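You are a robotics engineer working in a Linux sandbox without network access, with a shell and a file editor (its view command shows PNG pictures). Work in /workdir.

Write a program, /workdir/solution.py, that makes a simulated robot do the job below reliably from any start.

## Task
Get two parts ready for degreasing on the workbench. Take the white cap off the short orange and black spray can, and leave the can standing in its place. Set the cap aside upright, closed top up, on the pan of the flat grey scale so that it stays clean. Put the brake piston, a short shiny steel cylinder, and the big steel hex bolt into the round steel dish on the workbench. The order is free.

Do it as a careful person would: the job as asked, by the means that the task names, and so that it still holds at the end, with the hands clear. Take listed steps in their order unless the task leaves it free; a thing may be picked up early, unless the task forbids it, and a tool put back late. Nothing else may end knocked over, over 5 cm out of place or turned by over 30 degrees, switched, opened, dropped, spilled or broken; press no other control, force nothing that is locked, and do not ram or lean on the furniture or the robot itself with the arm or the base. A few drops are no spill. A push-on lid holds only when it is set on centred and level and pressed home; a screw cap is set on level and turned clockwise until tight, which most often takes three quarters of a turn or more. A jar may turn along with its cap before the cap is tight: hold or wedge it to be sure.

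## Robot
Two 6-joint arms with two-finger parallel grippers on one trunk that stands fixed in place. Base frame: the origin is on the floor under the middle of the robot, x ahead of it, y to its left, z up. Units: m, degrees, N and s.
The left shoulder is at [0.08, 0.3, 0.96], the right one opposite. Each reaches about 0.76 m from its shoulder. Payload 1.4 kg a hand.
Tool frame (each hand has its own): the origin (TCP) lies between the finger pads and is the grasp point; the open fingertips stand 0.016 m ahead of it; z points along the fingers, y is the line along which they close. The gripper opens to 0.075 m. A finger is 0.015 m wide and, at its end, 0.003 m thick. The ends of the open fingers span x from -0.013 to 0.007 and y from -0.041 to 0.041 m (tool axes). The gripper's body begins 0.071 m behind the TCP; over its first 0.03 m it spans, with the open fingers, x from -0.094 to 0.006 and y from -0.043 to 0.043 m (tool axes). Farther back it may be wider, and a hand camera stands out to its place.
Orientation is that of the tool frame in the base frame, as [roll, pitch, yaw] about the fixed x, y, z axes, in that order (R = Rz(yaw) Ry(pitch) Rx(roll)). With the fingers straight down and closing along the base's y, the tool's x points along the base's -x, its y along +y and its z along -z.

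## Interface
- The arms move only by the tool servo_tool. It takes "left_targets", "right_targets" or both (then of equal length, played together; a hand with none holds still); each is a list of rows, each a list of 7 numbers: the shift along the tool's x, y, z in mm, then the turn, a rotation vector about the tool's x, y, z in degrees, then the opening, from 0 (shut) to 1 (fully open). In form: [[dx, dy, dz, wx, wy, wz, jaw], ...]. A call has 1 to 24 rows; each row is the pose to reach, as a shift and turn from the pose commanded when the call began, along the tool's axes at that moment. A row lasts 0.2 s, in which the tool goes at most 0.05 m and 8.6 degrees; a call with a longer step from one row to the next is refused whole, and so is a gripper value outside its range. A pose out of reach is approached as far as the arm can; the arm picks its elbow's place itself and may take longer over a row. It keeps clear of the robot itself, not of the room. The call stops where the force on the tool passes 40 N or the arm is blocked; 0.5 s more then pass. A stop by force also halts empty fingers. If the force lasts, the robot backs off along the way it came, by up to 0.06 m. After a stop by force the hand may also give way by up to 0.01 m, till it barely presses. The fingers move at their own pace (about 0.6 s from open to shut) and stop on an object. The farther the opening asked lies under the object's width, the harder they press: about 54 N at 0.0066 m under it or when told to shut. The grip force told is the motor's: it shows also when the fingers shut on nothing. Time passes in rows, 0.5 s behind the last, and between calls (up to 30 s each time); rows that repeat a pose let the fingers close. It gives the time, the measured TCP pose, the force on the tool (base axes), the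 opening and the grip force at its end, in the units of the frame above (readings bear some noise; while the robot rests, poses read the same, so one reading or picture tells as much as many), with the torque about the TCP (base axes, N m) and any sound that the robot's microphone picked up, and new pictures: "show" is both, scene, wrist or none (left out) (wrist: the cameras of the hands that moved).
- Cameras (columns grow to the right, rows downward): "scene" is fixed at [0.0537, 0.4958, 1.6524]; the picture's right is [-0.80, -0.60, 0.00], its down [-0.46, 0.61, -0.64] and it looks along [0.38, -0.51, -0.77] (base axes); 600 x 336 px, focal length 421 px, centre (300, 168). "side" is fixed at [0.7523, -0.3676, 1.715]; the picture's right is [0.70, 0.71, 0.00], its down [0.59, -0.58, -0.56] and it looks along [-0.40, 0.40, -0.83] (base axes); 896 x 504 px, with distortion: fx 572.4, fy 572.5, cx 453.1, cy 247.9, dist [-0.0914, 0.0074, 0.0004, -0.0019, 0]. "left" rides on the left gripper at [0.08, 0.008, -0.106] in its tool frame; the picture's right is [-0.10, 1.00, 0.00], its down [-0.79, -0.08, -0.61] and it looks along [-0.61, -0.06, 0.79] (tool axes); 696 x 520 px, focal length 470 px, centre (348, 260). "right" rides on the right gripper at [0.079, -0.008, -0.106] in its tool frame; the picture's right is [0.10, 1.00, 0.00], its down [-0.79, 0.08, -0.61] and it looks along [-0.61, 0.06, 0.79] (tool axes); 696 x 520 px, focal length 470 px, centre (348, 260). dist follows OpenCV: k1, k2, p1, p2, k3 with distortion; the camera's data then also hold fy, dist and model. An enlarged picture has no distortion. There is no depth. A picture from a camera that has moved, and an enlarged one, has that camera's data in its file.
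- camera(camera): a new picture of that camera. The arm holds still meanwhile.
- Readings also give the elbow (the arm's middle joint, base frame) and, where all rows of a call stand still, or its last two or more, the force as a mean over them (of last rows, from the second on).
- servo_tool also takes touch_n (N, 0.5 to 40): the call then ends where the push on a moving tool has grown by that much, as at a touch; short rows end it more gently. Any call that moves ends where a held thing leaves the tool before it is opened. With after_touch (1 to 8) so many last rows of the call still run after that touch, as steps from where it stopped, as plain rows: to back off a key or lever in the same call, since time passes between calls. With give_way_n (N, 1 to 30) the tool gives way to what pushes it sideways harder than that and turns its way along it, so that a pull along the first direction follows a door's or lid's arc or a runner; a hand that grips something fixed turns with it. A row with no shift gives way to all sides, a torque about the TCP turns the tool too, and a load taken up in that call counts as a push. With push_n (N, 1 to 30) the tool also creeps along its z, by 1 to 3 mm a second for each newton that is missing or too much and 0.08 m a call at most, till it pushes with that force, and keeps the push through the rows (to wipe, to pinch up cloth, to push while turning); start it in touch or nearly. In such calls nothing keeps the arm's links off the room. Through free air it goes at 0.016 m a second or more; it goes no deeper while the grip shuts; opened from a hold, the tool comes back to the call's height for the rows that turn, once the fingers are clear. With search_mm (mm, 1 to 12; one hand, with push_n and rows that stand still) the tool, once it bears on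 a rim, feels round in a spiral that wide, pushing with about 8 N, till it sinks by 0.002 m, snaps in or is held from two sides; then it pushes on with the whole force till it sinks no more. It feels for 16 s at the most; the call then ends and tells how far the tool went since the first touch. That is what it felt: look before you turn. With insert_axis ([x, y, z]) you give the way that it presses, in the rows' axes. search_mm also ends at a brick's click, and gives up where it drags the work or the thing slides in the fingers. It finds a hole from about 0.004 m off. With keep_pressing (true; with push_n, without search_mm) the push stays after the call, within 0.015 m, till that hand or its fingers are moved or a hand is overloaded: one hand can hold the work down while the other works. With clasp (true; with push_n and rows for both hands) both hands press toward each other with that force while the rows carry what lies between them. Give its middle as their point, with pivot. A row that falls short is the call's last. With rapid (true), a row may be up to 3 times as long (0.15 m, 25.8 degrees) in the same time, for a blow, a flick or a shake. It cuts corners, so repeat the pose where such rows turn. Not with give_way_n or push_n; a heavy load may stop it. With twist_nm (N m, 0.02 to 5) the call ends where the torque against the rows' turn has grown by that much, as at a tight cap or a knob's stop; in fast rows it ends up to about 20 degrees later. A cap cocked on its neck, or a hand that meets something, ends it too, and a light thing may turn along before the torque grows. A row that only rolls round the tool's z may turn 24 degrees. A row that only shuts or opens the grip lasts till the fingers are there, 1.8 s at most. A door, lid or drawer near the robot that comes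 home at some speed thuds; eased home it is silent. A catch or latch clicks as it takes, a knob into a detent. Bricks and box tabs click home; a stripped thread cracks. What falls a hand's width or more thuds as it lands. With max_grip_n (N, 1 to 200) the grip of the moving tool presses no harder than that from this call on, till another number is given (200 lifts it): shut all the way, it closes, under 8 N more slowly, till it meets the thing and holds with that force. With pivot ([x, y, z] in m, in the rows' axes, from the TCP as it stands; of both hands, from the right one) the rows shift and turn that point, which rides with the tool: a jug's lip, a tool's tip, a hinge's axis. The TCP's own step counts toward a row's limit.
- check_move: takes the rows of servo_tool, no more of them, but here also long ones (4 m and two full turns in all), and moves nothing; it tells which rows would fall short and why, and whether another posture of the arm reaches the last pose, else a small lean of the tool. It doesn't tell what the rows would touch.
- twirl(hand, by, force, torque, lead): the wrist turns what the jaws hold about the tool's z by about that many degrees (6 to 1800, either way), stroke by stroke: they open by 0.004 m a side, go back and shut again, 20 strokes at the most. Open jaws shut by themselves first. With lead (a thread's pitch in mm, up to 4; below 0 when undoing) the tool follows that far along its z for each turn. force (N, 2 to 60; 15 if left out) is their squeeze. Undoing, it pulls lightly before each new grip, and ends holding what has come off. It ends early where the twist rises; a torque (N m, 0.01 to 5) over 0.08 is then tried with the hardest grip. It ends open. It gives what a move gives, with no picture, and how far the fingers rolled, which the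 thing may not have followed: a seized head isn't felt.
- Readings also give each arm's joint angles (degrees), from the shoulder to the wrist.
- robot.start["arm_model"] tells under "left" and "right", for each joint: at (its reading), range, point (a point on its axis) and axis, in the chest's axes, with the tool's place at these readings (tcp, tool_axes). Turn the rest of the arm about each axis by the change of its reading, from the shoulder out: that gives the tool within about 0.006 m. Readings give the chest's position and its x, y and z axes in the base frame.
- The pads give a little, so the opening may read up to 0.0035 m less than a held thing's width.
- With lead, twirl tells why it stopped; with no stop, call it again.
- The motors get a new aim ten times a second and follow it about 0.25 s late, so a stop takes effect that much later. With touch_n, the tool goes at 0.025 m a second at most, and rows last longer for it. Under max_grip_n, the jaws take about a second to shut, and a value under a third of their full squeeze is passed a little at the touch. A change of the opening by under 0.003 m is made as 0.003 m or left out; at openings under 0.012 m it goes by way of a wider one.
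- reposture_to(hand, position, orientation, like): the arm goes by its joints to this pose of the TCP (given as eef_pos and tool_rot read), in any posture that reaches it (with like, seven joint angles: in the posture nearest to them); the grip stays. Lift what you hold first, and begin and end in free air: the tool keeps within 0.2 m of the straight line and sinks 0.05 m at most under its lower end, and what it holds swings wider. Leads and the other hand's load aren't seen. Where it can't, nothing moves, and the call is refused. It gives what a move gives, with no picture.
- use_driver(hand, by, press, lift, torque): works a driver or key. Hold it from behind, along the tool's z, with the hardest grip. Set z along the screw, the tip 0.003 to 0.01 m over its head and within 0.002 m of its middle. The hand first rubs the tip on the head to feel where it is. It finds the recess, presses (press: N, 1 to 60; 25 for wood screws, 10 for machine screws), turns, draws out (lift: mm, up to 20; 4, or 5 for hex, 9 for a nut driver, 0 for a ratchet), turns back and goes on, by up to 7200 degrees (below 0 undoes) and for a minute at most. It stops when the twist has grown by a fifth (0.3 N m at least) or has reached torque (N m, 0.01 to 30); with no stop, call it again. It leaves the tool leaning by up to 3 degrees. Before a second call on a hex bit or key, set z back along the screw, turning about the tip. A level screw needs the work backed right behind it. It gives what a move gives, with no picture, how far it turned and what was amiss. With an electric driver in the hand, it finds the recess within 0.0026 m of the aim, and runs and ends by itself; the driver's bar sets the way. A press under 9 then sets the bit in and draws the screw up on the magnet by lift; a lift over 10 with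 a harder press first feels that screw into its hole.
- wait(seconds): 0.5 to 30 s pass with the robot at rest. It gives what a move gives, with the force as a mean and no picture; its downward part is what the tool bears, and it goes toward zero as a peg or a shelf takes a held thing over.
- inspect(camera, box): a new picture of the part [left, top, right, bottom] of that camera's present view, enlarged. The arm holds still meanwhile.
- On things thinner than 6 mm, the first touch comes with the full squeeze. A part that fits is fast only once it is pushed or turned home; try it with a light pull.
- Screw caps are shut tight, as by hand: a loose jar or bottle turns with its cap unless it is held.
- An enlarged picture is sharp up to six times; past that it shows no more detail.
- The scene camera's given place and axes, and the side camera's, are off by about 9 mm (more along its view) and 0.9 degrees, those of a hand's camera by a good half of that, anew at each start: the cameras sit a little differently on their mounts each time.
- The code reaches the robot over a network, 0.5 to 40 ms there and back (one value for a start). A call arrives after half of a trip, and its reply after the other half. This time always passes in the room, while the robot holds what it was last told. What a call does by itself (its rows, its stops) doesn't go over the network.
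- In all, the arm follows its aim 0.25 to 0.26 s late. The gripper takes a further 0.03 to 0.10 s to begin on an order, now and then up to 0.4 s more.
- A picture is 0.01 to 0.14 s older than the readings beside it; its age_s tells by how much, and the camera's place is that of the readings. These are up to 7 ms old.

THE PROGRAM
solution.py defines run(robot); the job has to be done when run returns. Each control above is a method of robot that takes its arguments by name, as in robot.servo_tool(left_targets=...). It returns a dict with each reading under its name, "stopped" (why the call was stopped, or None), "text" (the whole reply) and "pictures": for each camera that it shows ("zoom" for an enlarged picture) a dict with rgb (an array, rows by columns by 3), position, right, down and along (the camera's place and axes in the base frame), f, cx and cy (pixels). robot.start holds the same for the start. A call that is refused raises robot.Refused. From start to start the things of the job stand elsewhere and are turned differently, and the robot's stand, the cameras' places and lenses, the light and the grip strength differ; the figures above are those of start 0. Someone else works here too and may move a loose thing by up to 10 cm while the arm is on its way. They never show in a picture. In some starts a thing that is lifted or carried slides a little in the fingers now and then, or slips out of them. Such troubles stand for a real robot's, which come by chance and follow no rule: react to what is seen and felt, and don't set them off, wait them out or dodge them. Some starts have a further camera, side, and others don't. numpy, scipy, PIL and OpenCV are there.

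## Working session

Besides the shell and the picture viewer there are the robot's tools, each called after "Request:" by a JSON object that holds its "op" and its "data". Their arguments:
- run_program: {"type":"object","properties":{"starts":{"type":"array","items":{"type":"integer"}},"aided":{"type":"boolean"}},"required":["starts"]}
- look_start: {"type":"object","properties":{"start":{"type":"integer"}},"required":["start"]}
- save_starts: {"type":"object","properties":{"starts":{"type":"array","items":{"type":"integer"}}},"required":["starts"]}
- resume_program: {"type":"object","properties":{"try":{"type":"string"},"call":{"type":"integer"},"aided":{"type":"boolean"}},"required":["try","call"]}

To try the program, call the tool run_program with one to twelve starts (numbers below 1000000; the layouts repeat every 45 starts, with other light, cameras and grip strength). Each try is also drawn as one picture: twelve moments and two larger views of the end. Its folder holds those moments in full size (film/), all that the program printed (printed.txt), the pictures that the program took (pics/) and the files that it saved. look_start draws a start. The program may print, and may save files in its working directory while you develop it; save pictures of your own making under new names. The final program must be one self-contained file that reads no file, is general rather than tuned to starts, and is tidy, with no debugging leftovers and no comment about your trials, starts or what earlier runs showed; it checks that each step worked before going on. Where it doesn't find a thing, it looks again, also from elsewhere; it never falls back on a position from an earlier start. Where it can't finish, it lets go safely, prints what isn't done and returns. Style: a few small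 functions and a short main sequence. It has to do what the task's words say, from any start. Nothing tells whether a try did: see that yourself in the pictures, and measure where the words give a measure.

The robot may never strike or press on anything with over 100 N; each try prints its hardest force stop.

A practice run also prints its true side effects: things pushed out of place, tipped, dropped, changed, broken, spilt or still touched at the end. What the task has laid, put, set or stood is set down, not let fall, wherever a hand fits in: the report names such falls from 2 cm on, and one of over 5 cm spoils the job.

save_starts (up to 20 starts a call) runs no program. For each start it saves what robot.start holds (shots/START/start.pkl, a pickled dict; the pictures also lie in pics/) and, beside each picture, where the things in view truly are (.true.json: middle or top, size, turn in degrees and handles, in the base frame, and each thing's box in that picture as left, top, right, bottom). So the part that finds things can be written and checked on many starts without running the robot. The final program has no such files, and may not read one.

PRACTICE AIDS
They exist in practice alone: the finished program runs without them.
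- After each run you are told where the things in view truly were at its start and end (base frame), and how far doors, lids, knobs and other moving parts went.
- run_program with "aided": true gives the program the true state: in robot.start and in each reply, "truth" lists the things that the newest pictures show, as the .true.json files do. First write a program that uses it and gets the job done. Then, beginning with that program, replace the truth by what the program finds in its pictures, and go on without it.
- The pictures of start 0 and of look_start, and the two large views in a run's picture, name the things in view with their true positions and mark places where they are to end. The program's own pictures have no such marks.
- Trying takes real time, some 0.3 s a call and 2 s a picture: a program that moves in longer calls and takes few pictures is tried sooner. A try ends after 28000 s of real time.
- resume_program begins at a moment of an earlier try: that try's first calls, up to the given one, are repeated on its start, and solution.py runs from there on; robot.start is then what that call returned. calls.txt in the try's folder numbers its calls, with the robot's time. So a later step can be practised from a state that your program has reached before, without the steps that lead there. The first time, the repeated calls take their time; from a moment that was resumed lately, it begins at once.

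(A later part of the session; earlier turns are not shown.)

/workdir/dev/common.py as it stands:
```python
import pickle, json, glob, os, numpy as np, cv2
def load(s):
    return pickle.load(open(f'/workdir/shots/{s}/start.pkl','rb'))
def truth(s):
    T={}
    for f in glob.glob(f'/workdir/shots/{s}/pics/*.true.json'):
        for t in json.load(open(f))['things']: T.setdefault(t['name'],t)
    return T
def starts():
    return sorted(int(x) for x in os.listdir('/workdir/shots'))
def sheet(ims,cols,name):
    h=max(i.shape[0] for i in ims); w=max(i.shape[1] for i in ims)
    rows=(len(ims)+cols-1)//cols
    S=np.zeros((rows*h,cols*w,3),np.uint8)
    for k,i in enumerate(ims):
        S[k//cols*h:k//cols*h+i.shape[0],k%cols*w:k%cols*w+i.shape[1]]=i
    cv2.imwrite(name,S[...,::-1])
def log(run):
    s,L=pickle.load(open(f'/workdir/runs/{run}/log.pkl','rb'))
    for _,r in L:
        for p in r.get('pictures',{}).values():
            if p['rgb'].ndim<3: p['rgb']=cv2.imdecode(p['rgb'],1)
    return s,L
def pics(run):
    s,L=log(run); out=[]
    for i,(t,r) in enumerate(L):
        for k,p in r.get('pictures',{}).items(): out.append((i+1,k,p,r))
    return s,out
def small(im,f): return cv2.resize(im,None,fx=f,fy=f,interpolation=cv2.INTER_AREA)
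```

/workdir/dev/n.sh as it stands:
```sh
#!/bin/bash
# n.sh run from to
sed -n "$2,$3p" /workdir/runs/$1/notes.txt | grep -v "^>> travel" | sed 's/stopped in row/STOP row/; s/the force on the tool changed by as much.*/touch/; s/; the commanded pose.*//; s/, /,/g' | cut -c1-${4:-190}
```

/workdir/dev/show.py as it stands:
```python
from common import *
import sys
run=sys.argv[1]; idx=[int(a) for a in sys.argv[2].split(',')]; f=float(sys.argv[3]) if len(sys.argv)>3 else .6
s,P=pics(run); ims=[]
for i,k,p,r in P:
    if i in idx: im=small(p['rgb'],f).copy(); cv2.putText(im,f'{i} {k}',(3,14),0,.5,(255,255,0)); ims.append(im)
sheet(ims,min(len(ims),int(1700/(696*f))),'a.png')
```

Request:
{"op": "run_program", "data": {"starts": [17,11,12,10,20,23,28,29], "aided": true}}

```text
start 17: the program ran to its end; ended at 589 s after 377 calls; force stops 0; side effects: lubricant can/cap on the floor; lubricant can/cap was dropped, not set down; picture: runs/026_start17/film.png
truly, at the start (base frame, m): small capped brake cleaner can middle [0.693, 0.114, 0.931], turned -78.0 degrees; lid middle [0.693, 0.114, 1.003], turned -78.0 degrees; scale pan top [0.62, 0.3, 0.883], turned -90.0 degrees; brake piston middle [0.555, 0.123, 0.865], turned -112.0 degrees; steel parts dish middle [0.528, -0.219, 0.871], turned 175.0 degrees; M10 hex bolt middle [0.721, -0.027, 0.858], turned -35.0 degrees; scale tare key middle [0.52, 0.247, 0.879], slid to -0.0 (shut 0.0, open 0.002); parts scale middle [0.595, 0.3, 0.866], turned -90.0 degrees; brake cleaner can middle [0.77, 0.315, 0.996], turned -90.0 degrees; copper paste tin middle [0.775, 0.21, 0.863], turned -90.0 degrees; sponge middle [0.78, -0.255, 0.866]; left workbench drawer middle [0.775, 0.339, 0.724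], slid to 0.0 (shut 0.0, open 0.685); brake disc middle [0.82, -0.42, 0.852], turned -90.0 degrees
truly, at the end (base frame, m): small capped brake cleaner can middle [0.682, 0.111, 0.931], turned -71.0 degrees; lid middle [0.367, -0.485, 0.033], turned -178.0 degrees; scale pan top [0.62, 0.3, 0.883], turned -90.0 degrees; brake piston middle [0.529, -0.197, 0.879], turned -97.0 degrees; steel parts dish middle [0.527, -0.22, 0.871], turned 174.0 degrees; M10 hex bolt middle [0.535, -0.238, 0.872], turned -3.0 degrees; scale tare key middle [0.52, 0.247, 0.879], slid to -0.0 (shut 0.0, open 0.002); parts scale middle [0.595, 0.3, 0.866], turned -90.0 degrees
truly, parts that move: scale tare key slides from 0 (shut) to 2 (open) mm: -0 at the start, -0 to -0 on the way, -0 at the end; left workbench drawer slides from 0 (shut) to 685 (open) mm: 0 at the start, 0 to 0 on the way, 0 at the end; bench can spray button slides from 0 (shut) to 3 (open) mm: -0 at the start, -0 to -0 on the way, -0 at the end; middle workbench drawer slides from 0 (shut) to 685 (open) mm: 0 at the start, 0 to 0 on the way, 0 at the end; right workbench drawer slides from 0 (shut) to 685 (open) mm: 0 at the start, 0 to 0 on the way, 0 at the end
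locked; the commanded pose is now the measured one
the cap is not to be found
the cap is not to be found
the cap is not to be found
the cap is not to be found
the cap is not to be found

start 11: the program ran to its end; ended at 242 s after 172 calls; force stops 0; side effects: none; picture: runs/026_start11/film.png
truly, at the start (base frame, m): small capped brake cleaner can middle [0.423, -0.044, 0.931], turned 72.0 degrees; lid middle [0.423, -0.044, 1.003], turned 72.0 degrees; scale pan top [0.47, 0.25, 0.883], turned -90.0 degrees; brake piston middle [0.365, 0.047, 0.865], turned -69.0 degrees; steel parts dish middle [0.487, -0.213, 0.871], turned -17.0 degrees; M10 hex bolt middle [0.524, -0.062, 0.858], turned -48.0 degrees; scale tare key middle [0.37, 0.197, 0.879], slid to -0.0 (shut 0.0, open 0.002); parts scale middle [0.445, 0.25, 0.866], turned -90.0 degrees; sponge middle [0.63, -0.305, 0.866]; brake cleaner can middle [0.62, 0.265, 0.996], turned -90.0 degrees; copper paste tin middle [0.625, 0.16, 0.863], turned -90.0 degrees; left workbench drawer middle [0.625, 0.289, 0.724], slid to 0.0 (shut 0.0, open 0.685); middle workbench drawer middle [0.625, -0.15, 0.724], slid to 0.0 (shut 0.0, open 0.685); brake disc middle [0.67, -0.47, 0.852], turned -90.0 degrees; bench can spray button middle [0.62, 0.265, 1.153], slid to -0.0 (shut 0.0, open 0.003); red workshop rag middle [0.7, 0.454, 0.855], its own corners [[0.57, 0.579, 0.853], [0.572, 0.332, 0.855], [0.829, 0.333, 0.853], [0.83, 0.58, 0.854]], 97% lying open
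truly, at the end (base frame, m): small capped brake cleaner can middle [0.419, -0.042, 0.931], turned 75.0 degrees; lid middle [0.467, 0.247, 0.906], turned 113.0 degrees; scale pan top [0.47, 0.25, 0.883], turned -90.0 degrees; brake piston middle [0.454, -0.21, 0.879], turned -155.0 degrees; steel parts dish middle [0.487, -0.213, 0.871], turned -17.0 degrees; M10 hex bolt middle [0.507, -0.212, 0.872], turned -102.0 degrees; scale tare key middle [0.37, 0.197, 0.879], slid to -0.0 (shut 0.0, open 0.002); parts scale middle [0.445, 0.25, 0.866], turned -90.0 degrees; brake cleaner can middle [0.62, 0.265, 0.996], turned -90.0 degrees; bench can spray button middle [0.62, 0.265, 1.153], slid to -0.0 (shut 0.0, open 0.003); sponge middle [0.63, -0.305, 0.866]
truly, parts that move: scale tare key slides from 0 (shut) to 2 (open) mm: -0 at the start, -0 to -0 on the way, -0 at the end; left workbench drawer slides from 0 (shut) to 685 (open) mm: 0 at the start, 0 to 0 on the way, 0 at the end; middle workbench drawer slides from 0 (shut) to 685 (open) mm: 0 at the start, 0 to 0 on the way, 0 at the end; bench can spray button slides from 0 (shut) to 3 (open) mm: -0 at the start, -0 to -0 on the way, -0 at the end; bronze bush slides from 0 (shut) to 26 (open) mm: 0 at the start, 0 to 0 on the way, 0 at the end

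start 12: the program did not end by itself; ended at 121 s after 88 calls; force stops 0; side effects: none; picture: runs/026_start12/film.png
truly, at the start (base frame, m): small capped brake cleaner can middle [0.538, -0.069, 0.931], turned -6.0 degrees; lid middle [0.538, -0.069, 1.003], turned -6.0 degrees; scale pan top [0.47, 0.25, 0.883], turned -90.0 degrees; brake piston middle [0.356, -0.107, 0.865], turned 59.0 degrees; steel parts dish middle [0.456, -0.247, 0.871], turned -27.0 degrees; M10 hex bolt middle [0.653, -0.146, 0.858], turned -24.0 degrees; scale tare key middle [0.37, 0.197, 0.879], slid to -0.0 (shut 0.0, open 0.002); parts scale middle [0.445, 0.25, 0.866], turned -90.0 degrees; sponge middle [0.63, -0.305, 0.866]; brake cleaner can middle [0.62, 0.265, 0.996], turned -90.0 degrees; copper paste tin middle [0.625, 0.16, 0.863], turned -90.0 degrees; left workbench drawer middle [0.625, 0.289, 0.724], slid to 0.0 (shut 0.0, open 0.685); middle workbench drawer middle [0.625, -0.15, 0.724], slid to 0.0 (shut 0.0, open 0.685); brake disc middle [0.67, -0.47, 0.852], turned -90.0 degrees; bench can spray button middle [0.62, 0.265, 1.153], slid to -0.0 (shut 0.0, open 0.003); wire brush middle [0.725, -0.21, 0.87], turned -90.0 degrees
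truly, at the end (base frame, m): small capped brake cleaner can middle [0.538, -0.069, 0.931], turned -6.0 degrees; lid middle [0.538, -0.069, 1.003], turned -6.0 degrees; scale pan top [0.47, 0.25, 0.883], turned -90.0 degrees; brake piston middle [0.426, -0.257, 0.879], turned 43.0 degrees; steel parts dish middle [0.456, -0.247, 0.871], turned -27.0 degrees; M10 hex bolt middle [0.473, -0.234, 0.872], turned -62.0 degrees; scale tare key middle [0.37, 0.197, 0.879], slid to -0.0 (shut 0.0, open 0.002); parts scale middle [0.445, 0.25, 0.866], turned -90.0 degrees; brake cleaner can middle [0.62, 0.265, 0.996], turned -90.0 degrees; bench can spray button middle [0.62, 0.265, 1.153], slid to -0.0 (shut 0.0, open 0.003)
truly, parts that move: scale tare key slides from 0 (shut) to 2 (open) mm: -0 at the start, -0 to -0 on the way, -0 at the end; left workbench drawer slides from 0 (shut) to 685 (open) mm: 0 at the start, 0 to 0 on the way, 0 at the end; middle workbench drawer slides from 0 (shut) to 685 (open) mm: 0 at the start, 0 to 0 on the way, 0 at the end; bench can spray button slides from 0 (shut) to 3 (open) mm: -0 at the start, -0 to -0 on the way, -0 at the end; bath timer dial turns from 0 (shut) to 90 (open) degrees: 0 at the start, 0 to 0 on the way, 0 at the end

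start 10: the program ran to its end; ended at 337 s after 225 calls; force stops 0; side effects: none; picture: runs/026_start10/film.png
truly, at the start (base frame, m): small capped brake cleaner can middle [0.49, 0.118, 0.931], turned -4.0 degrees; lid middle [0.49, 0.118, 1.003], turned -4.0 degrees; scale pan top [0.57, 0.25, 0.883], turned -90.0 degrees; brake piston middle [0.627, -0.032, 0.865], turned -37.0 degrees; steel parts dish middle [0.532, -0.215, 0.871], turned 147.0 degrees; M10 hex bolt middle [0.744, -0.132, 0.858], turned 96.0 degrees; scale tare key middle [0.47, 0.197, 0.879], slid to -0.0 (shut 0.0, open 0.002); parts scale middle [0.545, 0.25, 0.866], turned -90.0 degrees; sponge middle [0.73, -0.305, 0.866]; brake cleaner can middle [0.72, 0.265, 0.996], turned -90.0 degrees; copper paste tin middle [0.725, 0.16, 0.863], turned -90.0 degrees; left workbench drawer middle [0.725, 0.289, 0.724], slid to 0.0 (shut 0.0, open 0.685); middle workbench drawer middle [0.725, -0.15, 0.724], slid to 0.0 (shut 0.0, open 0.685); brake disc middle [0.77, -0.47, 0.852], turned -90.0 degrees; bench can spray button middle [0.72, 0.265, 1.153], slid to -0.0 (shut 0.0, open 0.003); red workshop rag middle [0.8, 0.454, 0.855], its own corners [[0.67, 0.579, 0.853], [0.672, 0.332, 0.855], [0.929, 0.333, 0.853], [0.93, 0.58, 0.854]], 97% lying open
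truly, at the end (base frame, m): small capped brake cleaner can middle [0.486, 0.119, 0.931], turned -4.0 degrees; lid middle [0.565, 0.256, 0.906], turned 4.0 degrees; scale pan top [0.57, 0.25, 0.883], turned -90.0 degrees; brake piston middle [0.548, -0.24, 0.879], turned -102.0 degrees; steel parts dish middle [0.524, -0.214, 0.871], turned 158.0 degrees; M10 hex bolt middle [0.519, -0.194, 0.872], turned 38.0 degrees; scale tare key middle [0.47, 0.197, 0.879], slid to -0.0 (shut 0.0, open 0.002); parts scale middle [0.545, 0.25, 0.866], turned -90.0 degrees
truly, parts that move: scale tare key slides from 0 (shut) to 2 (open) mm: -0 at the start, -0 to -0 on the way, -0 at the end; left workbench drawer slides from 0 (shut) to 685 (open) mm: 0 at the start, 0 to 0 on the way, 0 at the end; middle workbench drawer slides from 0 (shut) to 685 (open) mm: 0 at the start, 0 to 0 on the way, 0 at the end; bench can spray button slides from 0 (shut) to 3 (open) mm: -0 at the start, -0 to -0 on the way, -0 at the end; right workbench drawer slides from 0 (shut) to 685 (open) mm: 0 at the start, 0 to 0 on the way, 0 at the end; bath timer dial turns from 0 (shut) to 90 (open) degrees: 0 at the start, 0 to 0 on the way, 0 at the end; bronze bush slides from 0 (shut) to 26 (open) mm: 0 at the start, 0 to 0 on the way, 0 at the end
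the bolt is out of reach

start 20: the program ran to its end; ended at 587 s after 359 calls; force stops 0; side effects: none; picture: runs/026_start20/film.png
truly, at the start (base frame, m): small capped brake cleaner can middle [0.531, 0.102, 0.931], turned -53.0 degrees; lid middle [0.531, 0.102, 1.003], turned -53.0 degrees; scale pan top [0.52, 0.3, 0.883], turned -90.0 degrees; brake piston middle [0.428, -0.115, 0.865], turned 38.0 degrees; steel parts dish middle [0.596, -0.086, 0.871], turned 87.0 degrees; M10 hex bolt middle [0.659, 0.04, 0.858], turned 138.0 degrees; scale tare key middle [0.42, 0.247, 0.879], slid to -0.0 (shut 0.0, open 0.002); parts scale middle [0.495, 0.3, 0.866], turned -90.0 degrees; sponge middle [0.68, -0.255, 0.866]; brake disc middle [0.72, -0.42, 0.852], turned -90.0 degrees; middle workbench drawer middle [0.675, -0.1, 0.724], slid to 0.0 (shut 0.0, open 0.685); brake cleaner can middle [0.67, 0.315, 0.996], turned -90.0 degrees; copper paste tin middle [0.675, 0.21, 0.863], turned -90.0 degrees; wire brush middle [0.775, -0.16, 0.87], turned -90.0 degrees; left workbench drawer middle [0.675, 0.339, 0.724], slid to 0.0 (shut 0.0, open 0.685); measuring jug middle [0.68, -0.62, 0.922], turned -90.0 degrees
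truly, at the end (base frame, m): small capped brake cleaner can middle [0.526, 0.104, 0.931], turned -53.0 degrees; lid middle [0.516, 0.305, 0.906], turned -27.0 degrees; scale pan top [0.52, 0.3, 0.883], turned -90.0 degrees; brake piston middle [0.568, -0.095, 0.879], turned 29.0 degrees; steel parts dish middle [0.596, -0.086, 0.871], turned 87.0 degrees; M10 hex bolt middle [0.601, 0.002, 0.858], turned 140.0 degrees; scale tare key middle [0.42, 0.247, 0.879], slid to -0.0 (shut 0.0, open 0.002); parts scale middle [0.495, 0.3, 0.866], turned -90.0 degrees
truly, parts that move: scale tare key slides from 0 (shut) to 2 (open) mm: -0 at the start, -0 to -0 on the way, -0 at the end; middle workbench drawer slides from 0 (shut) to 685 (open) mm: 0 at the start, 0 to 0 on the way, 0 at the end; left workbench drawer slides from 0 (shut) to 685 (open) mm: 0 at the start, 0 to 0 on the way, 0 at the end; bench can spray button slides from 0 (shut) to 3 (open) mm: -0 at the start, -0 to -0 on the way, -0 at the end; bronze bush slides from 0 (shut) to 26 (open) mm: 0 at the start, 0 to 0 on the way, 0 at the end
the piston is no longer in sight
the bolt is out of reach
the bolt is out of reach
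the bolt is out of reach
the bolt is out of reach
the bolt is out of reach

start 23: the program ran to its end; ended at 490 s after 362 calls; force stops 0; side effects: none; picture: runs/026_start23/film.png
truly, at the start (base frame, m): small capped brake cleaner can middle [0.559, 0.097, 0.931], turned 122.0 degrees; lid middle [0.559, 0.097, 1.003], turned 122.0 degrees; scale pan top [0.67, 0.25, 0.883], turned -90.0 degrees; brake piston middle [0.532, -0.137, 0.865], turned -114.0 degrees; steel parts dish middle [0.705, -0.218, 0.871], turned -3.0 degrees; M10 hex bolt middle [0.689, -0.082, 0.858], turned 107.0 degrees; scale tare key middle [0.57, 0.197, 0.879], slid to -0.0 (shut 0.0, open 0.002); parts scale middle [0.645, 0.25, 0.866], turned -90.0 degrees; sponge middle [0.83, -0.305, 0.866]; brake cleaner can middle [0.82, 0.265, 0.996], turned -90.0 degrees; copper paste tin middle [0.825, 0.16, 0.863], turned -90.0 degrees
truly, at the end (base frame, m): small capped brake cleaner can middle [0.564, 0.103, 0.931], turned 125.0 degrees; lid middle [0.155, 0.105, 0.069], turned 123.0 degrees; scale pan top [0.67, 0.25, 0.883], turned -90.0 degrees; brake piston middle [0.678, -0.223, 0.879], turned -175.0 degrees; steel parts dish middle [0.705, -0.218, 0.871], turned -3.0 degrees; M10 hex bolt middle [0.716, -0.209, 0.872], turned 96.0 degrees; scale tare key middle [0.57, 0.197, 0.879], slid to -0.0 (shut 0.0, open 0.002)
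truly, parts that move: scale tare key slides from 0 (shut) to 2 (open) mm: -0 at the start, -0 to -0 on the way, -0 at the end; middle workbench drawer slides from 0 (shut) to 685 (open) mm: 0 at the start, 0 to 0 on the way, 0 at the end; bench can spray button slides from 0 (shut) to 3 (open) mm: -0 at the start, -0 to -0 on the way, -0 at the end; left workbench drawer slides from 0 (shut) to 685 (open) mm: 0 at the start, 0 to 0 on the way, 0 at the end; bronze bush slides from 0 (shut) to 26 (open) mm: 0 at the start, 0 to 0 on the way, 0 at the end
the scale is out of sight or reach
the cap is not to be found
the cap is not to be found
the cap is not to be found
the cap is not to be found
the cap is not to be found

start 28: the program ran to its end; ended at 319 s after 223 calls; force stops 0; side effects: none; picture: runs/026_start28/film.png
truly, at the start (base frame, m): small capped brake cleaner can middle [0.649, 0.025, 0.931], turned 142.0 degrees; lid middle [0.649, 0.025, 1.003], turned 142.0 degrees; scale pan top [0.52, 0.3, 0.883], turned -90.0 degrees; brake piston middle [0.413, 0.03, 0.865], turned 0.0 degrees; steel parts dish middle [0.475, -0.245, 0.871], turned -55.0 degrees; M10 hex bolt middle [0.659, -0.147, 0.858], turned 95.0 degrees; scale tare key middle [0.42, 0.247, 0.879], slid to -0.0 (shut 0.0, open 0.002); parts scale middle [0.495, 0.3, 0.866], turned -90.0 degrees; sponge middle [0.68, -0.255, 0.866]; brake cleaner can middle [0.67, 0.315, 0.996], turned -90.0 degrees; copper paste tin middle [0.675, 0.21, 0.863], turned -90.0 degrees; left workbench drawer middle [0.675, 0.339, 0.724], slid to 0.0 (shut 0.0, open 0.685); brake disc middle [0.72, -0.42, 0.852], turned -90.0 degrees; middle workbench drawer middle [0.675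, -0.1, 0.724], slid to 0.0 (shut 0.0, open 0.685)
truly, at the end (base frame, m): small capped brake cleaner can middle [0.646, 0.027, 0.931], turned 143.0 degrees; lid middle [0.514, 0.305, 0.906], turned -104.0 degrees; scale pan top [0.52, 0.3, 0.883], turned -90.0 degrees; brake piston middle [0.446, -0.261, 0.879], turned -25.0 degrees; steel parts dish middle [0.475, -0.245, 0.871], turned -55.0 degrees; M10 hex bolt middle [0.489, -0.231, 0.872], turned -63.0 degrees; scale tare key middle [0.42, 0.247, 0.879], slid to -0.0 (shut 0.0, open 0.002); parts scale middle [0.495, 0.3, 0.866], turned -90.0 degrees; brake cleaner can middle [0.67, 0.315, 0.996], turned -90.0 degrees
truly, parts that move: scale tare key slides from 0 (shut) to 2 (open) mm: -0 at the start, -0 to -0 on the way, -0 at the end; left workbench drawer slides from 0 (shut) to 685 (open) mm: 0 at the start, 0 to 0 on the way, 0 at the end; middle workbench drawer slides from 0 (shut) to 685 (open) mm: 0 at the start, 0 to 0 on the way, 0 at the end; bench can spray button slides from 0 (shut) to 3 (open) mm: -0 at the start, -0 to -0 on the way, -0 at the end; right workbench drawer slides from 0 (shut) to 685 (open) mm: 0 at the start, 0 to 0 on the way, 0 at the end; bath timer dial turns from 0 (shut) to 90 (open) degrees: 0 at the start, 0 to 0 on the way, 0 at the end
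e tool; the commanded pose is now the measured one

start 29: the program ran to its end; ended at 411 s after 272 calls; force stops 0; side effects: none; picture: runs/026_start29/film.png
truly, at the start (base frame, m): small capped brake cleaner can middle [0.532, 0.229, 0.931], turned -114.0 degrees; lid middle [0.532, 0.229, 1.003], turned -114.0 degrees; scale pan top [0.52, 0.4, 0.883], turned -90.0 degrees; brake piston middle [0.446, 0.191, 0.865], turned -17.0 degrees; steel parts dish middle [0.539, -0.191, 0.871], turned 1.0 degrees; M10 hex bolt middle [0.618, -0.059, 0.858], turned -147.0 degrees; scale tare key middle [0.42, 0.347, 0.879], slid to -0.0 (shut 0.0, open 0.002); parts scale middle [0.495, 0.4, 0.866], turned -90.0 degrees; sponge middle [0.68, -0.155, 0.866]; brake disc middle [0.72, -0.32, 0.852], turned -90.0 degrees; right workbench drawer middle [0.675, -0.439, 0.724], slid to 0.0 (shut 0.0, open 0.685); measuring jug middle [0.68, -0.52, 0.922], turned -90.0 degrees; copper paste tin middle [0.675, 0.31, 0.863], turned -90.0 degrees; brake cleaner can middle [0.67, 0.415, 0.996], turned -90.0 degrees; left workbench drawer middle [0.675, 0.439, 0.724], slid to 0.0 (shut 0.0, open 0.685); wire brush middle [0.775, -0.06, 0.87], turned -90.0 degrees
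truly, at the end (base frame, m): small capped brake cleaner can middle [0.528, 0.228, 0.931], turned -114.0 degrees; lid middle [0.51, 0.408, 0.906], turned 8.0 degrees; scale pan top [0.52, 0.4, 0.883], turned -90.0 degrees; brake piston middle [0.541, -0.168, 0.879], turned -2.0 degrees; steel parts dish middle [0.539, -0.191, 0.871], turned 1.0 degrees; M10 hex bolt middle [0.549, -0.199, 0.872], turned 167.0 degrees; scale tare key middle [0.42, 0.347, 0.879], slid to -0.0 (shut 0.0, open 0.002); parts scale middle [0.495, 0.4, 0.866], turned -90.0 degrees
truly, parts that move: scale tare key slides from 0 (shut) to 2 (open) mm: -0 at the start, -0 to -0 on the way, -0 at the end; right workbench drawer slides from 0 (shut) to 685 (open) mm: 0 at the start, 0 to 0 on the way, 0 at the end; left workbench drawer slides from 0 (shut) to 685 (open) mm: 0 at the start, 0 to 0 on the way, 0 at the end; middle workbench drawer slides from 0 (shut) to 685 (open) mm: 0 at the start, 0 to 0 on the way, 0 at the end; bench can spray button slides from 0 (shut) to 3 (open) mm: -0 at the start, -0 to -0 on the way, -0 at the end; bronze bush slides from 0 (shut) to 26 (open) mm: 0 at the start, 0 to 0 on the way, 0 at the end
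e tool; the commanded pose is now the measured one
e tool; the commanded pose is now the measured one
```

```bash
cd /workdir/dev; ls -la ../runs/026_start12; cat ../runs/026_start12/printed.txt | tail; tail -3 ../runs/026_start12/calls.txt | cut -c1-200; free -m; for s in 17 23; do echo == $s; n=$(grep -n "TROUBLE" ../runs/026_start$s/notes.txt | head -1 | cut -d: -f1); ./n.sh 026_start$s $((n-16)) $((n+16)) 200; done
```

```text
total 1496
drwxr-xr-x  4 agent agent    4096 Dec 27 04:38 .
drwxr-xr-x 59 agent agent    4096 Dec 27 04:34 ..
-rw-r--r--  1 agent agent    1717 Jan  1  1970 calls.txt
drwxr-xr-x  2 agent agent    4096 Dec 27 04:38 film
-rw-r--r--  1 agent agent 1447660 Jan  1  1970 film.png
drwxr-xr-x  2 agent agent    4096 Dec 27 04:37 pics
-rw-r--r--  1 agent agent       0 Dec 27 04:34 printed.txt
-rw-r--r--  1 agent agent   58377 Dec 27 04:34 solution.py
86 120.5 s servo_tool
87 120.5 s inspect
88 120.6 s inspect
               total        used        free      shared  buff/cache   available
Mem:            3984         341        3329          13         538        3643
Swap:              0           0           0
== 17
   #154 229.3 r 2 r [0.0,0.0,0.0,0.0,0.0,0.0,1.0]  -> (0.7077 0.1074 0.9373) F (-5.0 -1.0 1.0) w 0.0749  
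      TRUE can [0.682,0.111,0.931] yaw -72.0 tilt 0
   #155 230.4 r 2 r [-2.3,6.2,-5.9,-0.8,1.6,0.0,1.0]  -> (0.7019 0.1044 0.9445) F (-13.9 -7.3 1.3) w 0.0749  
   #156 231.5 r 2 r [-1.0,5.0,-6.9,-0.6,2.1,0.3,1.0]  -> (0.6939 0.0993 0.9203) F (3.8 2.2 -3.2) w 0.0749  
   #157 233.0 r 5 r [-30.4,5.5,-11.4,-0.6,-1.3,-0.1,1.0]  -> (0.6871 0.0995 0.9407) F (7.9 4.7 -0.7) w 0.0749  
   #158 234.3 r 4 r [-18.2,0.9,-15.2,-0.0,0.5,-0.2,1.0]  -> (0.6779 0.0916 0.9447) F (8.6 4.6 -2.5) w 0.0749  
      TRUE cap [0.595,0.126,1.081] yaw -83.0 tilt 8
   #159 236.8 r 10 r [-39.2,3.2,-51.7,0.1,7.8,-0.4,1.0]  -> (0.6377 0.0579 0.9539) F (5.7 3.0 -6.5) w 0.0749  
      TRUE cap [0.582,0.114,1.095] yaw -86.0 tilt 11
>> deliver  cap
refine (can (0.7428 [0.6776,0.1169,0.85,0.0]) moved [-11.3,-3.2,0.0,0.0] sight 1.0) [160 0.1s]
refine (dish (0.7197 [0.5265,-0.2155,0.85,0.0]) moved [0.4,0.7,0.0,0.0] sight 1.0) [161 0.1s]
plan (deliver [-51.4923,-0.0,-0.0] [1.0,1.41,1.0]) [161 1.5s]
   #162 241.4 l 10 r [201.4,66.4,-118.1,-23.4,6.0,-8.2,0.0]  -> (0.5517 0.1821 1.0531) F (3.8 2.9 2.2) w 0.064 STOP row 10 (left hand): the arm was blocked
      TRUE cap [0.565,0.175,1.059] yaw -83.0 tilt 48
!! TROUBLE in travel the left hand was stopped: STOP row 10 (left hand): the arm was blocked
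>> put_away  left
plan (put_away [-60.0,-0.07,-0.15] [-0.48,1.87]) [162 0.9s]
minimise (travel [0.0005,0.0622,0.0042,0.0274]) [162 1.3s]
   #163 247.1 l 15 r [120.9,-243.1,202.8,10.7,13.3,16.7,0.0]  -> (0.3621 -0.0632 0.9197) F (-3.5 3.3 -0.5) w 0.064  (stops so far: 1)
      TRUE cap [0.368,-0.057,0.891] yaw -102.0 tilt 31
   #164 247.8 l 1 r [-22.3,-12.1,-8.7,1.5,-2.0,-1.2,0.0]  -> (0.35 -0.0676 0.9389) F (4.8 -3.4 -1.5) w 0.064  (stops so far: 1)
      TRUE cap [0.357,-0.062,0.906] yaw -102.0 tilt 32
>> set_down left
   #165 249.8 l 7 r [41.0,-5.0,14.0,0.4,-0.4,0.1,0.0]  -> (0.3466 -0.0654 0.9012) F (0.4 0.0 1.9) w 0.064  (stops so far: 1)
      TRUE cap [0.352,-0.061,0.869] yaw -103.0 tilt 33
   #166 250.5 l 1 r [5.6,0.9,1.8,0.1,0.1,-0.0,0.0]  -> (0.3464 -0.0654 0.8946) F (-2.1 -0.5 1.0) w 0.064  (stops so far: 1)
      TRUE cap [0.351,-0.061,0.862] yaw -103.0 tilt 33
   #167 251.6 l 2 r [0.0,0.0,0.0,0.0,0.0,0.0,1.0]  -> (0.3464 -0.0653 0.8948) F (-1.0 0.2 1.4) w 0.0749  (heard: thud,thud stops so far: 1)
      TRUE cap [0.363,-0.406,0.063] yaw 110.0 tilt 139
   #168 253.8 l 8 r [-55.3,3.8,-22.6,-0.0,0.0,-0.0,1.0]  -> (0.3444 -0.0653 0.9438) F (-0.3 0.8 -2.2) w 0.0749  (stops so far: 1)
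== 23
>> back_out right 0.0166
   #138 201.9 r 2 r [0.0,0.0,0.0,0.0,0.0,0.0,1.0]  -> (0.5607 0.0994 0.9442) F (-0.9 -0.1 -0.2) w 0.075  
   #139 202.9 r 2 r [-0.5,-0.7,-7.9,0.2,0.6,0.1,1.0]  -> (0.5642 0.0899 0.9347) F (5.3 2.3 0.5) w 0.075  
   #140 204.0 r 3 r [-13.1,2.9,-8.0,-0.8,-0.0,-0.7,1.0]  -> (0.5626 0.0813 0.9366) F (-2.3 0.8 -3.1) w 0.075  
   #141 205.2 r 3 r [-14.3,1.8,-6.8,-0.4,-0.7,-1.0,1.0]  -> (0.5622 0.078 0.9575) F (11.9 4.9 -1.4) w 0.075  
   #142 206.3 r 2 r [3.1,1.8,-10.0,-0.5,1.2,0.6,1.0]  -> (0.5596 0.0671 0.9543) F (-9.0 -2.0 -1.0) w 0.075  
   #143 208.2 r 7 r [-9.4,0.5,-40.4,0.2,2.4,-0.3,1.0]  -> (0.5596 0.0314 0.9715) F (3.6 2.2 -0.1) w 0.075  
>> deliver  cap
refine (can (0.0551 [0.5463,0.1004,0.85,0.0]) moved [-13.5,11.9,0.0,0.0] sight 0.0186) [144 0.1s]
refine (dish (0.3627 [0.6987,-0.2211,0.85,0.0]) moved [-4.9,1.9,0.0,0.0] sight 0.1051) [145 0.0s]
plan (deliver [-46.4297,-0.0,-0.0] [0.98,1.13,1.0]) [145 1.4s]
minimise (travel [0.004,0.0,0.0516,0.0262]) [145 1.0s]
   #146 213.3 l 10 r [168.3,141.2,-36.2,-25.4,1.5,-10.9,0.0]  -> (0.6687 0.2511 0.9692) F (-10.0 -1.3 -1.4) w 0.0648  
      TRUE cap [0.666,0.255,0.953] yaw 149.0 tilt 1
refine (scale (0.1792 [0.6559,0.2527,0.85,-0.0272]) moved [-12.3,9.3,0.0,-32.8] sight 0.0802) [148 0.2s]
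!! TROUBLE in deliver the scale is out of sight or reach
>> put_away  left
plan (put_away [-31.0316,0.0671,-0.0132] [-0.51,2.03]) [148 0.9s]
minimise (travel [0.0001,0.1271,0.0005,0.0346]) [148 0.9s]
   #149 218.5 l 13 r [7.1,-241.7,22.1,6.9,-1.0,3.3,0.0]  -> (0.4858 0.0929 0.9308) F (-5.6 2.5 0.8) w 0.0648  
      TRUE cap [0.483,0.099,0.914] yaw 141.0 tilt 1
>> set_down left
   #150 220.4 l 7 r [38.3,-1.6,18.2,-0.1,-0.1,0.0,0.0]  -> (0.4932 0.0907 0.8945) F (-1.4 0.4 2.7) w 0.0648  
      TRUE can [0.563,0.102,0.931] yaw 126.0 tilt 0
      TRUE cap [0.49,0.096,0.878] yaw 141.0 tilt 1
   #151 221.4 l 2 r [6.8,-4.0,-1.3,-0.3,0.5,-0.3,0.0]  -> (0.4899 0.0914 0.8892) F (0.2 0.5 -1.1) w 0.0648  
      TRUE cap [0.488,0.097,0.872] yaw 141.0 tilt 1
   #152 222.5 l 2 r [0.0,0.0,0.0,0.0,0.0,0.0,1.0]  -> (0.4895 0.092 0.8888) F (1.3 0.6 1.1) w 0.0749  
      TRUE cap [0.485,0.098,0.867] yaw 140.0 tilt 14
   #153 224.6 l 8 r [-54.9,5.4,-22.7,0.0,0.0,-0.0,1.0]  -> (0.4854 0.0941 0.9344) F (1.0 0.0 -2.5) w 0.0749  (heard: thud)
      TRUE cap [0.155,0.105,0.069] yaw 123.0 tilt 0
```

```bash
cd /workdir/dev; n=$(grep -n "plan_pull" ../runs/026_start17/notes.txt | head -1 | cut -d: -f1); ./n.sh 026_start17 $n $((n+75)) 150 | grep -v "^refine (?" | awk '!/TRUE cap/ || NR>42' | head -62; python show.py 026_start17 160,161 0.8
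```

```text
plan (plan_pull [37.9564,88.5707,0.102,-71.0647,66.0,0.059,0.08] [0.29,3.1,8.44,0.33,0.2,0.13,4.25,0.27]) [104 10.0s]
   #105 168.3 r 2 r [0.0,0.0,0.0,0.0,0.0,0.0,1.0]  -> (0.2195 -0.3254 1.0386) F (-1.2 0.7 0.0) w 0.0749  
>> close_in  right [37.9564,88.5707,0.102] 0.059
   #106 173.7 r 24 r [-286.2,472.0,171.0,-36.6,-40.7,-35.0,1.0]  -> (0.6378 0.0636 0.9965) F (-12.9 -7.9 -3.2) w 0.0749  
   #108 175.7 r 6 r [-0.8,-2.1,40.8,-0.5,-6.7,-0.7,1.0]  -> (0.6701 0.086 0.9831) F (-14.0 -9.7 -0.4) w 0.0749  
   #110 177.4 r 5 r [22.8,-0.8,25.2,-0.4,-5.6,0.0,1.0]  -> (0.6826 0.0976 0.9527) F (-6.7 -4.6 0.4) w 0.0749  
   #111 178.1 r 1 r [-1.6,-1.1,0.4,0.3,-0.6,0.1,1.0]  -> (0.6843 0.0984 0.9572) F (-5.8 -3.7 1.1) w 0.0749  
   #112 178.8 r 1 r [3.1,-0.9,-0.5,0.3,0.5,0.0,1.0]  -> (0.6843 0.099 0.9586) F (-9.7 -5.9 1.1) w 0.0749  
   #113 179.6 r 1 r [4.6,-1.4,-0.7,0.2,1.0,0.1,1.0]  -> (0.6851 0.0967 0.9566) F (-5.0 -3.8 0.7) w 0.0749  
   #114 180.3 r 1 r [2.6,1.0,-0.2,-0.2,0.8,0.1,1.0]  -> (0.6829 0.0967 0.9509) F (-3.3 -2.6 0.2) w 0.0749  
   #115 181.0 r 1 r [-3.4,-0.1,0.4,0.0,-0.6,-0.1,1.0]  -> (0.6841 0.0971 0.9511) F (-7.5 -4.5 -0.3) w 0.0749  
   #116 181.8 r 1 r [-3.0,0.3,-0.7,-0.1,-0.7,-0.1,1.0]  -> (0.6844 0.098 0.9537) F (5.9 3.3 1.1) w 0.0749  
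   #118 183.3 r 4 r [8.3,-1.0,25.4,-0.3,-4.9,-0.1,1.0]  -> (0.7029 0.1106 0.932) F (7.8 3.9 0.0) w 0.0749  
   #119 184.2 r 2 r [-8.9,1.4,-0.0,-0.1,-1.5,-0.2,1.0]  -> (0.7037 0.1117 0.9371) F (-5.5 -4.1 0.0) w 0.0749  
   #120 185.0 r 1 r [-3.7,0.8,-0.6,-0.0,0.4,-0.1,1.0]  -> (0.7036 0.1119 0.9393) F (4.0 1.6 -0.7) w 0.0749  
   #122 185.9 r 1 r [0.6,-1.0,1.5,0.2,0.2,0.1,1.0]  -> (0.705 0.1123 0.9418) F (6.3 3.4 0.4) w 0.0749  
   #123 186.7 r 1 r [3.3,-0.6,0.4,0.1,0.2,0.1,1.0]  -> (0.7044 0.1117 0.9355) F (-6.5 -4.7 -0.5) w 0.0749  
   #124 187.9 r 2 r [0.0,0.0,0.0,0.0,0.0,0.0,0.0] {'max_grip_n': 200} -> (0.7048 0.112 0.9353) F (-8.1 -4.1 -0.1) w 0.0647  
   #125 190.8 r 12 r [9.9,37.3,-70.2,0.0,0.0,-0.2,0.0]  -> (0.6369 0.0927 0.9696) F (2.5 -1.4 2.1) w 0.0647  
      TRUE can [0.621,0.09,0.932] yaw -79.0 tilt 2
   #126 192.6 r 6 r [35.1,10.3,-5.4,-0.8,6.1,1.2,0.0]  -> (0.6241 0.0947 0.934) F (-3.2 -5.3 2.2) w 0.0647  
      TRUE can [0.62,0.099,0.931] yaw -80.0 tilt 1
>> close_in  left [-71.0647,66.0]
   #127 197.1 l 20 r [-307.7,-226.0,135.4,56.9,-37.4,59.7,1.0]  -> (0.5861 0.1668 1.0525) F (-5.3 0.2 -1.6) w 0.0749  
   #129 198.8 l 5 r [-4.5,5.1,35.4,0.7,-0.8,0.2,1.0]  -> (0.6006 0.1354 1.0427) F (-3.1 0.7 0.6) w 0.0749  
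   #130 199.5 l 1 r [-0.0,3.1,-0.3,-0.5,0.5,0.0,1.0]  -> (0.6052 0.1354 1.0438) F (-7.3 -0.6 -2.7) w 0.0749  
   #131 200.2 l 1 r [1.3,-1.4,-1.4,-0.4,0.4,-0.5,1.0]  -> (0.606 0.1366 1.0396) F (5.1 1.7 1.9) w 0.0749  
   #132 200.9 l 1 r [-3.0,-2.2,-2.3,0.1,-0.4,0.2,1.0]  -> (0.6047 0.1364 1.0363) F (3.8 0.3 0.7) w 0.0749  
   #133 201.7 l 1 r [-6.0,-0.7,-3.3,0.0,-0.5,0.7,1.0]  -> (0.6031 0.1368 1.0419) F (7.0 -0.5 1.2) w 0.0749  
   #135 202.9 l 3 r [-2.4,0.3,22.2,-0.0,-0.4,0.0,1.0]  -> (0.6059 0.1189 1.0479) F (-6.1 1.1 -1.3) w 0.0749  
   #136 203.9 l 2 r [10.5,3.0,8.0,-0.1,0.8,-0.8,1.0]  -> (0.6114 0.1164 1.0318) F (-9.3 0.4 -2.9) w 0.0749  
   #137 204.6 l 1 r [-3.2,-0.0,-2.0,-0.1,0.0,0.1,1.0]  -> (0.6124 0.1166 1.0368) F (-7.3 0.0 -4.3) w 0.0749  
   #138 205.3 l 1 r [1.4,-1.4,-0.2,0.2,0.2,-0.3,1.0]  -> (0.6105 0.1168 1.035) F (-12.7 0.3 -4.5) w 0.0749  
   #140 206.6 l 3 r [-0.9,-0.4,23.7,-0.0,-0.3,0.5,1.0]  -> (0.6161 0.0969 1.029) F (-1.5 1.1 0.1) w 0.0749  
   #141 207.3 l 1 r [1.6,1.3,2.4,0.1,0.1,-0.2,1.0]  -> (0.6191 0.0961 1.0251) F (-11.1 1.2 -3.4) w 0.0749  
   #142 208.1 l 1 r [-1.5,-0.9,-0.7,0.1,-0.1,-0.2,1.0]  -> (0.6189 0.0953 1.0255) F (-6.0 0.2 -1.8) w 0.0749  
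   #144 209.0 l 1 r [-1.2,-0.7,-1.7,0.0,-0.1,-0.2,1.0]  -> (0.6188 0.0955 1.0257) F (2.1 0.0 0.7) w 0.0749  
   #145 210.3 l 2 r [0.0,0.0,0.0,0.0,0.0,0.0,0.0] {'max_grip_n': 45} -> (0.619 0.0967 1.0257) F (-8.6 0.7 0.0) w 0.064  
      TRUE can [0.619,0.101,0.931] yaw -79.0 tilt 1
>> work_off 
   #146 213.1 l 11 r [-24.8,1.7,-10.9,-10.9,0.1,-5.0,0.0]  -> (0.619 0.0965 1.0292) F (5.3 0.6 -0.6) w 0.064  
      TRUE cap [0.62,0.102,1.003] yaw -70.0 tilt 1
   #147 215.8 l 11 r [-21.0,1.7,-8.9,10.8,-0.0,5.4,0.0]  -> (0.622 0.1044 1.033) F (-14.2 0.3 -12.3) w 0.064  
      TRUE can [0.615,0.108,0.936] yaw -80.0 tilt 4
      TRUE cap [0.619,0.108,1.008] yaw -78.0 tilt 4
   #148 218.5 l 11 r [-23.6,0.5,-13.1,-10.4,-0.5,-6.0,0.0]  -> (0.6183 0.1085 1.0382) F (10.9 0.2 -4.9) w 0.064  
      TRUE can [0.61,0.113,0.939] yaw -77.0 tilt 5
      TRUE cap [0.617,0.115,1.011] yaw -68.0 tilt 5
   #149 221.2 l 11 r [-6.2,-12.3,-15.1,10.2,0.9,6.3,0.0]  -> (0.6011 0.1035 1.0956) F (4.0 -0.8 -0.4) w 0.064  (heard: pop)
      TRUE can [0.603,0.12,0.934] yaw -78.0 tilt 8
      TRUE cap [0.594,0.108,1.057] yaw -80.0 tilt 5
   #150 222.6 l 4 r [5.8,15.0,-24.4,-0.1,-1.6,1.8,0.0]  -> (0.6021 0.1282 1.0901) F (-3.2 0.5 -5.1) w 0.064  
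      TRUE cap [0.594,0.128,1.074] yaw -81.0 tilt 6
   #151 225.9 r 14 r [-11.2,-56.8,70.2,1.2,-0.9,-1.2,0.0]  -> (0.697 0.1146 0.9133) F (6.4 4.9 2.7) w 0.0647  
      TRUE can [0.689,0.125,0.934] yaw -77.0 tilt 7
      TRUE cap [0.597,0.128,1.079] yaw -82.0 tilt 7
   #152 227.2 r 4 r [-22.8,-5.7,0.8,1.2,-3.2,-0.4,0.0]  -> (0.7045 0.1157 0.9378) F (6.6 5.5 0.6) w 0.0647  
      TRUE can [0.688,0.121,0.934] yaw -78.0 tilt 6
   #153 228.2 r 2 r [3.5,-3.2,-1.8,0.6,1.3,0.3,0.0]  -> (0.7056 0.1134 0.9343) F (-4.7 0.6 0.3) w 0.0647  
      TRUE can [0.689,0.119,0.934] yaw -78.0 tilt 6
>> back_out right 0.059
   #154 229.3 r 2 r [0.0,0.0,0.0,0.0,0.0,0.0,1.0]  -> (0.7077 0.1074 0.9373) F (-5.0 -1.0 1.0) w 0.0749  
```

View /workdir/dev/a.png

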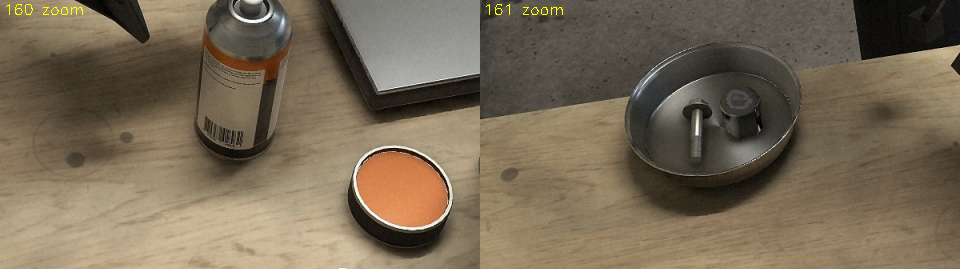

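```bash
cd /workdir/dev; python - <<'E'
import pickle
s,L=pickle.load(open('/workdir/runs/026_start17/log.pkl','rb'))
for i in (124,145,146,147,148,149,150,151,153,155,157,158,159,161,162,163):
    r=L[i-1][1]; print(i,r.get('left_eef_pos'),r.get('left_tool_rot'),r.get('left_joint angles'),'|',r.get('right_joint angles'))
print(L[161][1]['text'][:600]); print([[round(x) for x in row] for row in L[161][0][1]['left_targets']])
E
ls ../runs/026_start17/film
```

```text
124 [0.2169, 0.3284, 1.0405] [-179.9, 25.5, -170.0] [-10.4, -35.9, 0.0, 115.7, 74.7, 89.8, -0.3] | [30.9, 79.9, 0.0, 24.2, -7.8, 83.0, 1.8]
145 [0.619, 0.0967, 1.0257] [169.0, 66.8, 99.4] [8.7, 44.3, 0.0, 52.9, 32.7, 37.1, -38.3] | [34.2, 52.8, 0.0, 77.2, -32.7, 87.0, 2.1]
146 [0.619, 0.0965, 1.0292] [171.2, 65.7, 111.6] [10.5, 37.7, 0.0, 64.1, 22.0, 47.0, -28.4] | [34.1, 52.8, 0.0, 77.2, -32.6, 86.4, 2.4]
147 [0.622, 0.1044, 1.033] [176.6, 61.8, 109.2] [8.9, 51.1, 0.0, 34.8, 49.3, 41.5, -38.9] | [34.8, 52.8, 0.0, 77.1, -33.5, 87.3, 4.0]
148 [0.6183, 0.1085, 1.0382] [-178.6, 60.7, 123.2] [9.9, 42.3, 0.0, 49.9, 38.0, 49.2, -28.1] | [34.7, 52.7, 0.0, 76.9, -33.8, 85.0, 3.8]
149 [0.6011, 0.1035, 1.0956] [173.6, 65.3, 104.3] [8.5, 50.2, 0.0, 23.6, 58.6, 37.9, -38.8] | [35.5, 52.8, 0.0, 76.9, -32.7, 86.2, 3.5]
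150 [0.6021, 0.1282, 1.0901] [175.0, 66.0, 104.4] [5.4, 53.2, 0.0, 18.7, 64.2, 34.2, -43.0] | [35.5, 52.8, 0.0, 76.9, -32.7, 86.2, 3.5]
151 [0.6041, 0.1276, 1.1077] [166.3, 67.0, 96.4] [5.4, 50.4, 0.0, 21.6, 60.5, 34.3, -42.8] | [31.2, 79.7, 0.0, 26.7, -7.0, 81.9, 1.8]
153 [0.6041, 0.1277, 1.1077] [166.3, 67.0, 96.4] [5.4, 50.4, 0.0, 21.6, 60.5, 34.3, -42.8] | [31.0, 80.8, 0.0, 23.1, -8.2, 82.8, 1.7]
155 [0.6041, 0.1278, 1.1078] [166.3, 67.0, 96.5] [5.4, 50.4, 0.0, 21.6, 60.5, 34.3, -42.8] | [30.7, 74.6, 0.0, 32.1, -9.8, 83.2, 1.2]
157 [0.6041, 0.1276, 1.1083] [166.1, 67.1, 96.2] [5.3, 50.4, 0.0, 21.6, 60.4, 34.1, -42.8] | [30.9, 70.1, 0.0, 36.6, -4.0, 82.9, 1.1]
158 [0.6021, 0.1255, 1.1102] [166.5, 67.9, 95.7] [5.3, 50.4, 0.0, 21.6, 60.4, 32.9, -42.8] | [30.7, 65.5, 0.0, 43.1, -3.8, 82.8, 1.0]
159 [0.5909, 0.1158, 1.1222] [168.7, 71.1, 94.3] [5.5, 51.5, 0.0, 18.0, 62.6, 28.3, -42.4] | [30.3, 56.1, 0.0, 47.5, 15.4, 83.5, -1.0]
161 None None None | None
162 [0.5517, 0.1821, 1.0531] [-134.7, 76.8, 150.7] [-4.4, 30.7, 0.0, 76.3, 25.9, 13.7, -32.5] | [33.6, 56.4, 0.0, 47.9, 17.1, 85.9, -2.9]
163 [0.3621, -0.0632, 0.9197] [166.5, 65.4, 80.0] [38.8, 17.2, 0.0, 121.6, -16.1, 48.6, -29.1] | [33.7, 56.4, 0.0, 47.7, 17.1, 85.6, -2.8]
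time_s: 241.4
left_eef_pos: [0.5517, 0.1821, 1.0531]
left_tool_rot: [-134.7, 76.8, 150.7]
left_force: [3.8, 2.9, 2.2]
left_wrist_torque: [-0.08, 0.15, -0.08]
left_grip_width: 0.064
left_finger_force: 41.8
left_joint angles: [-4.4, 30.7, 0.0, 76.3, 25.9, 13.7, -32.5]
left_elbow: [0.2139, 0.3121, 1.1869]
right_eef_pos: [0.6161, 0.0815, 0.9417]
right_tool_rot: [-179.4, 58.8, -140.9]
right_force: [-2.9, -1.1, -0.4]
right_wrist_torque: [-0.11, 0.07, -0.06]
right_grip_width: 0.0749
right_finger_force: 0.0
right_joint angles: [33.6, 56.4, 0.0, 47.9, 17.1, 85.9, -2.9]
right_elbow: [0.26, -0.1672, 1.10
[[4, 5, -2, -1, 0, 0, 0], [16, 16, -9, -2, 1, -1, 0], [36, 32, -20, -5, 1, -2, 0], [63, 49, -35, -8, 2, -3, 0], [95, 62, -53, -12, 3, -4, 0], [128, 70, -73, -15, 4, -5, 0], [158, 72, -91, -19, 5, -6, 0], [181, 70, -106, -21, 5, -7, 0], [196, 68, -115, -23, 6, -8, 0], [201, 66, -118, -23, 6, -8, 0]]
00_0s.png
01_27s.png
02_73s.png
03_98s.png
04_124s.png
05_148s.png
06_188s.png
07_223s.png
08_278s.png
09_386s.png
10_466s.png
11_589s.png
```

```bash
cd /workdir/dev; cat > ../solution.py <<'E'
import cv2,numpy as np
def run(robot):
    ims=[robot.inspect(camera='scene',box=[170,40,400,170])['pictures']['zoom']['rgb']]
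    for c in('left','right'): ims.append(robot.camera(camera=c)['pictures'][c]['rgb'])
    ims=[cv2.resize(i,(int(i.shape[1]*400/i.shape[0]),400)) for i in ims]
    cv2.imwrite('x.png',np.hstack(ims)[...,::-1])
E
```

```text
(no output)
```

Request:
{"op": "resume_program", "data": {"try": "026_start17", "call": 159}}

```text
start 17: the program ran to its end; ended at 237 s after 3 calls; force stops 0; side effects: lubricant can/cap is still touched; picture: runs/027_start17/film.png
truly, at the start (base frame, m): small capped brake cleaner can middle [0.693, 0.114, 0.931], turned -78.0 degrees; lid middle [0.693, 0.114, 1.003], turned -78.0 degrees; scale pan top [0.62, 0.3, 0.883], turned -90.0 degrees; brake piston middle [0.555, 0.123, 0.865], turned -112.0 degrees; steel parts dish middle [0.528, -0.219, 0.871], turned 175.0 degrees; M10 hex bolt middle [0.721, -0.027, 0.858], turned -35.0 degrees; scale tare key middle [0.52, 0.247, 0.879], slid to -0.0 (shut 0.0, open 0.002); parts scale middle [0.595, 0.3, 0.866], turned -90.0 degrees; brake cleaner can middle [0.77, 0.315, 0.996], turned -90.0 degrees; copper paste tin middle [0.775, 0.21, 0.863], turned -90.0 degrees; sponge middle [0.78, -0.255, 0.866]; left workbench drawer middle [0.775, 0.339, 0.724], slid to 0.0 (shut 0.0, open 0.685); brake disc middle [0.82, -0.42, 0.852], turned -90.0 degrees
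truly, at the end (base frame, m): small capped brake cleaner can middle [0.682, 0.111, 0.931], turned -71.0 degrees; lid middle [0.582, 0.114, 1.095], turned -86.0 degrees; scale pan top [0.62, 0.3, 0.883], turned -90.0 degrees; brake piston middle [0.529, -0.197, 0.879], turned -97.0 degrees; steel parts dish middle [0.527, -0.22, 0.871], turned 174.0 degrees; M10 hex bolt middle [0.535, -0.238, 0.872], turned -3.0 degrees; spanner middle [0.83, 0.07, 0.854], turned -90.0 degrees; scale tare key middle [0.52, 0.247, 0.879], slid to -0.0 (shut 0.0, open 0.002); copper paste tin middle [0.775, 0.21, 0.863], turned -90.0 degrees; parts scale middle [0.595, 0.3, 0.866], turned -90.0 degrees; bench can spray button middle [0.77, 0.315, 1.153], slid to -0.0 (shut 0.0, open 0.003); brake cleaner can middle [0.77, 0.315, 0.996], turned -90.0 degrees; motorcycle battery middle [0.94, 0.12, 0.921], turned -90.0 degrees; radiator cap middle [0.885, 0.28, 0.856], turned -90.0 degrees; sponge middle [0.78, -0.255, 0.866]; wire brush middle [0.875, -0.16, 0.87], turned -90.0 degrees
truly, parts that move: scale tare key slides from 0 (shut) to 2 (open) mm: -0 at the start, -0 to -0 on the way, -0 at the end; left workbench drawer slides from 0 (shut) to 685 (open) mm: 0 at the start, 0 to 0 on the way, 0 at the end; bench can spray button slides from 0 (shut) to 3 (open) mm: -0 at the start, -0 to -0 on the way, -0 at the end; middle workbench drawer slides from 0 (shut) to 685 (open) mm: 0 at the start, 0 to 0 on the way, 0 at the end; right workbench drawer slides from 0 (shut) to 685 (open) mm: 0 at the start, 0 to 0 on the way, 0 at the end
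```

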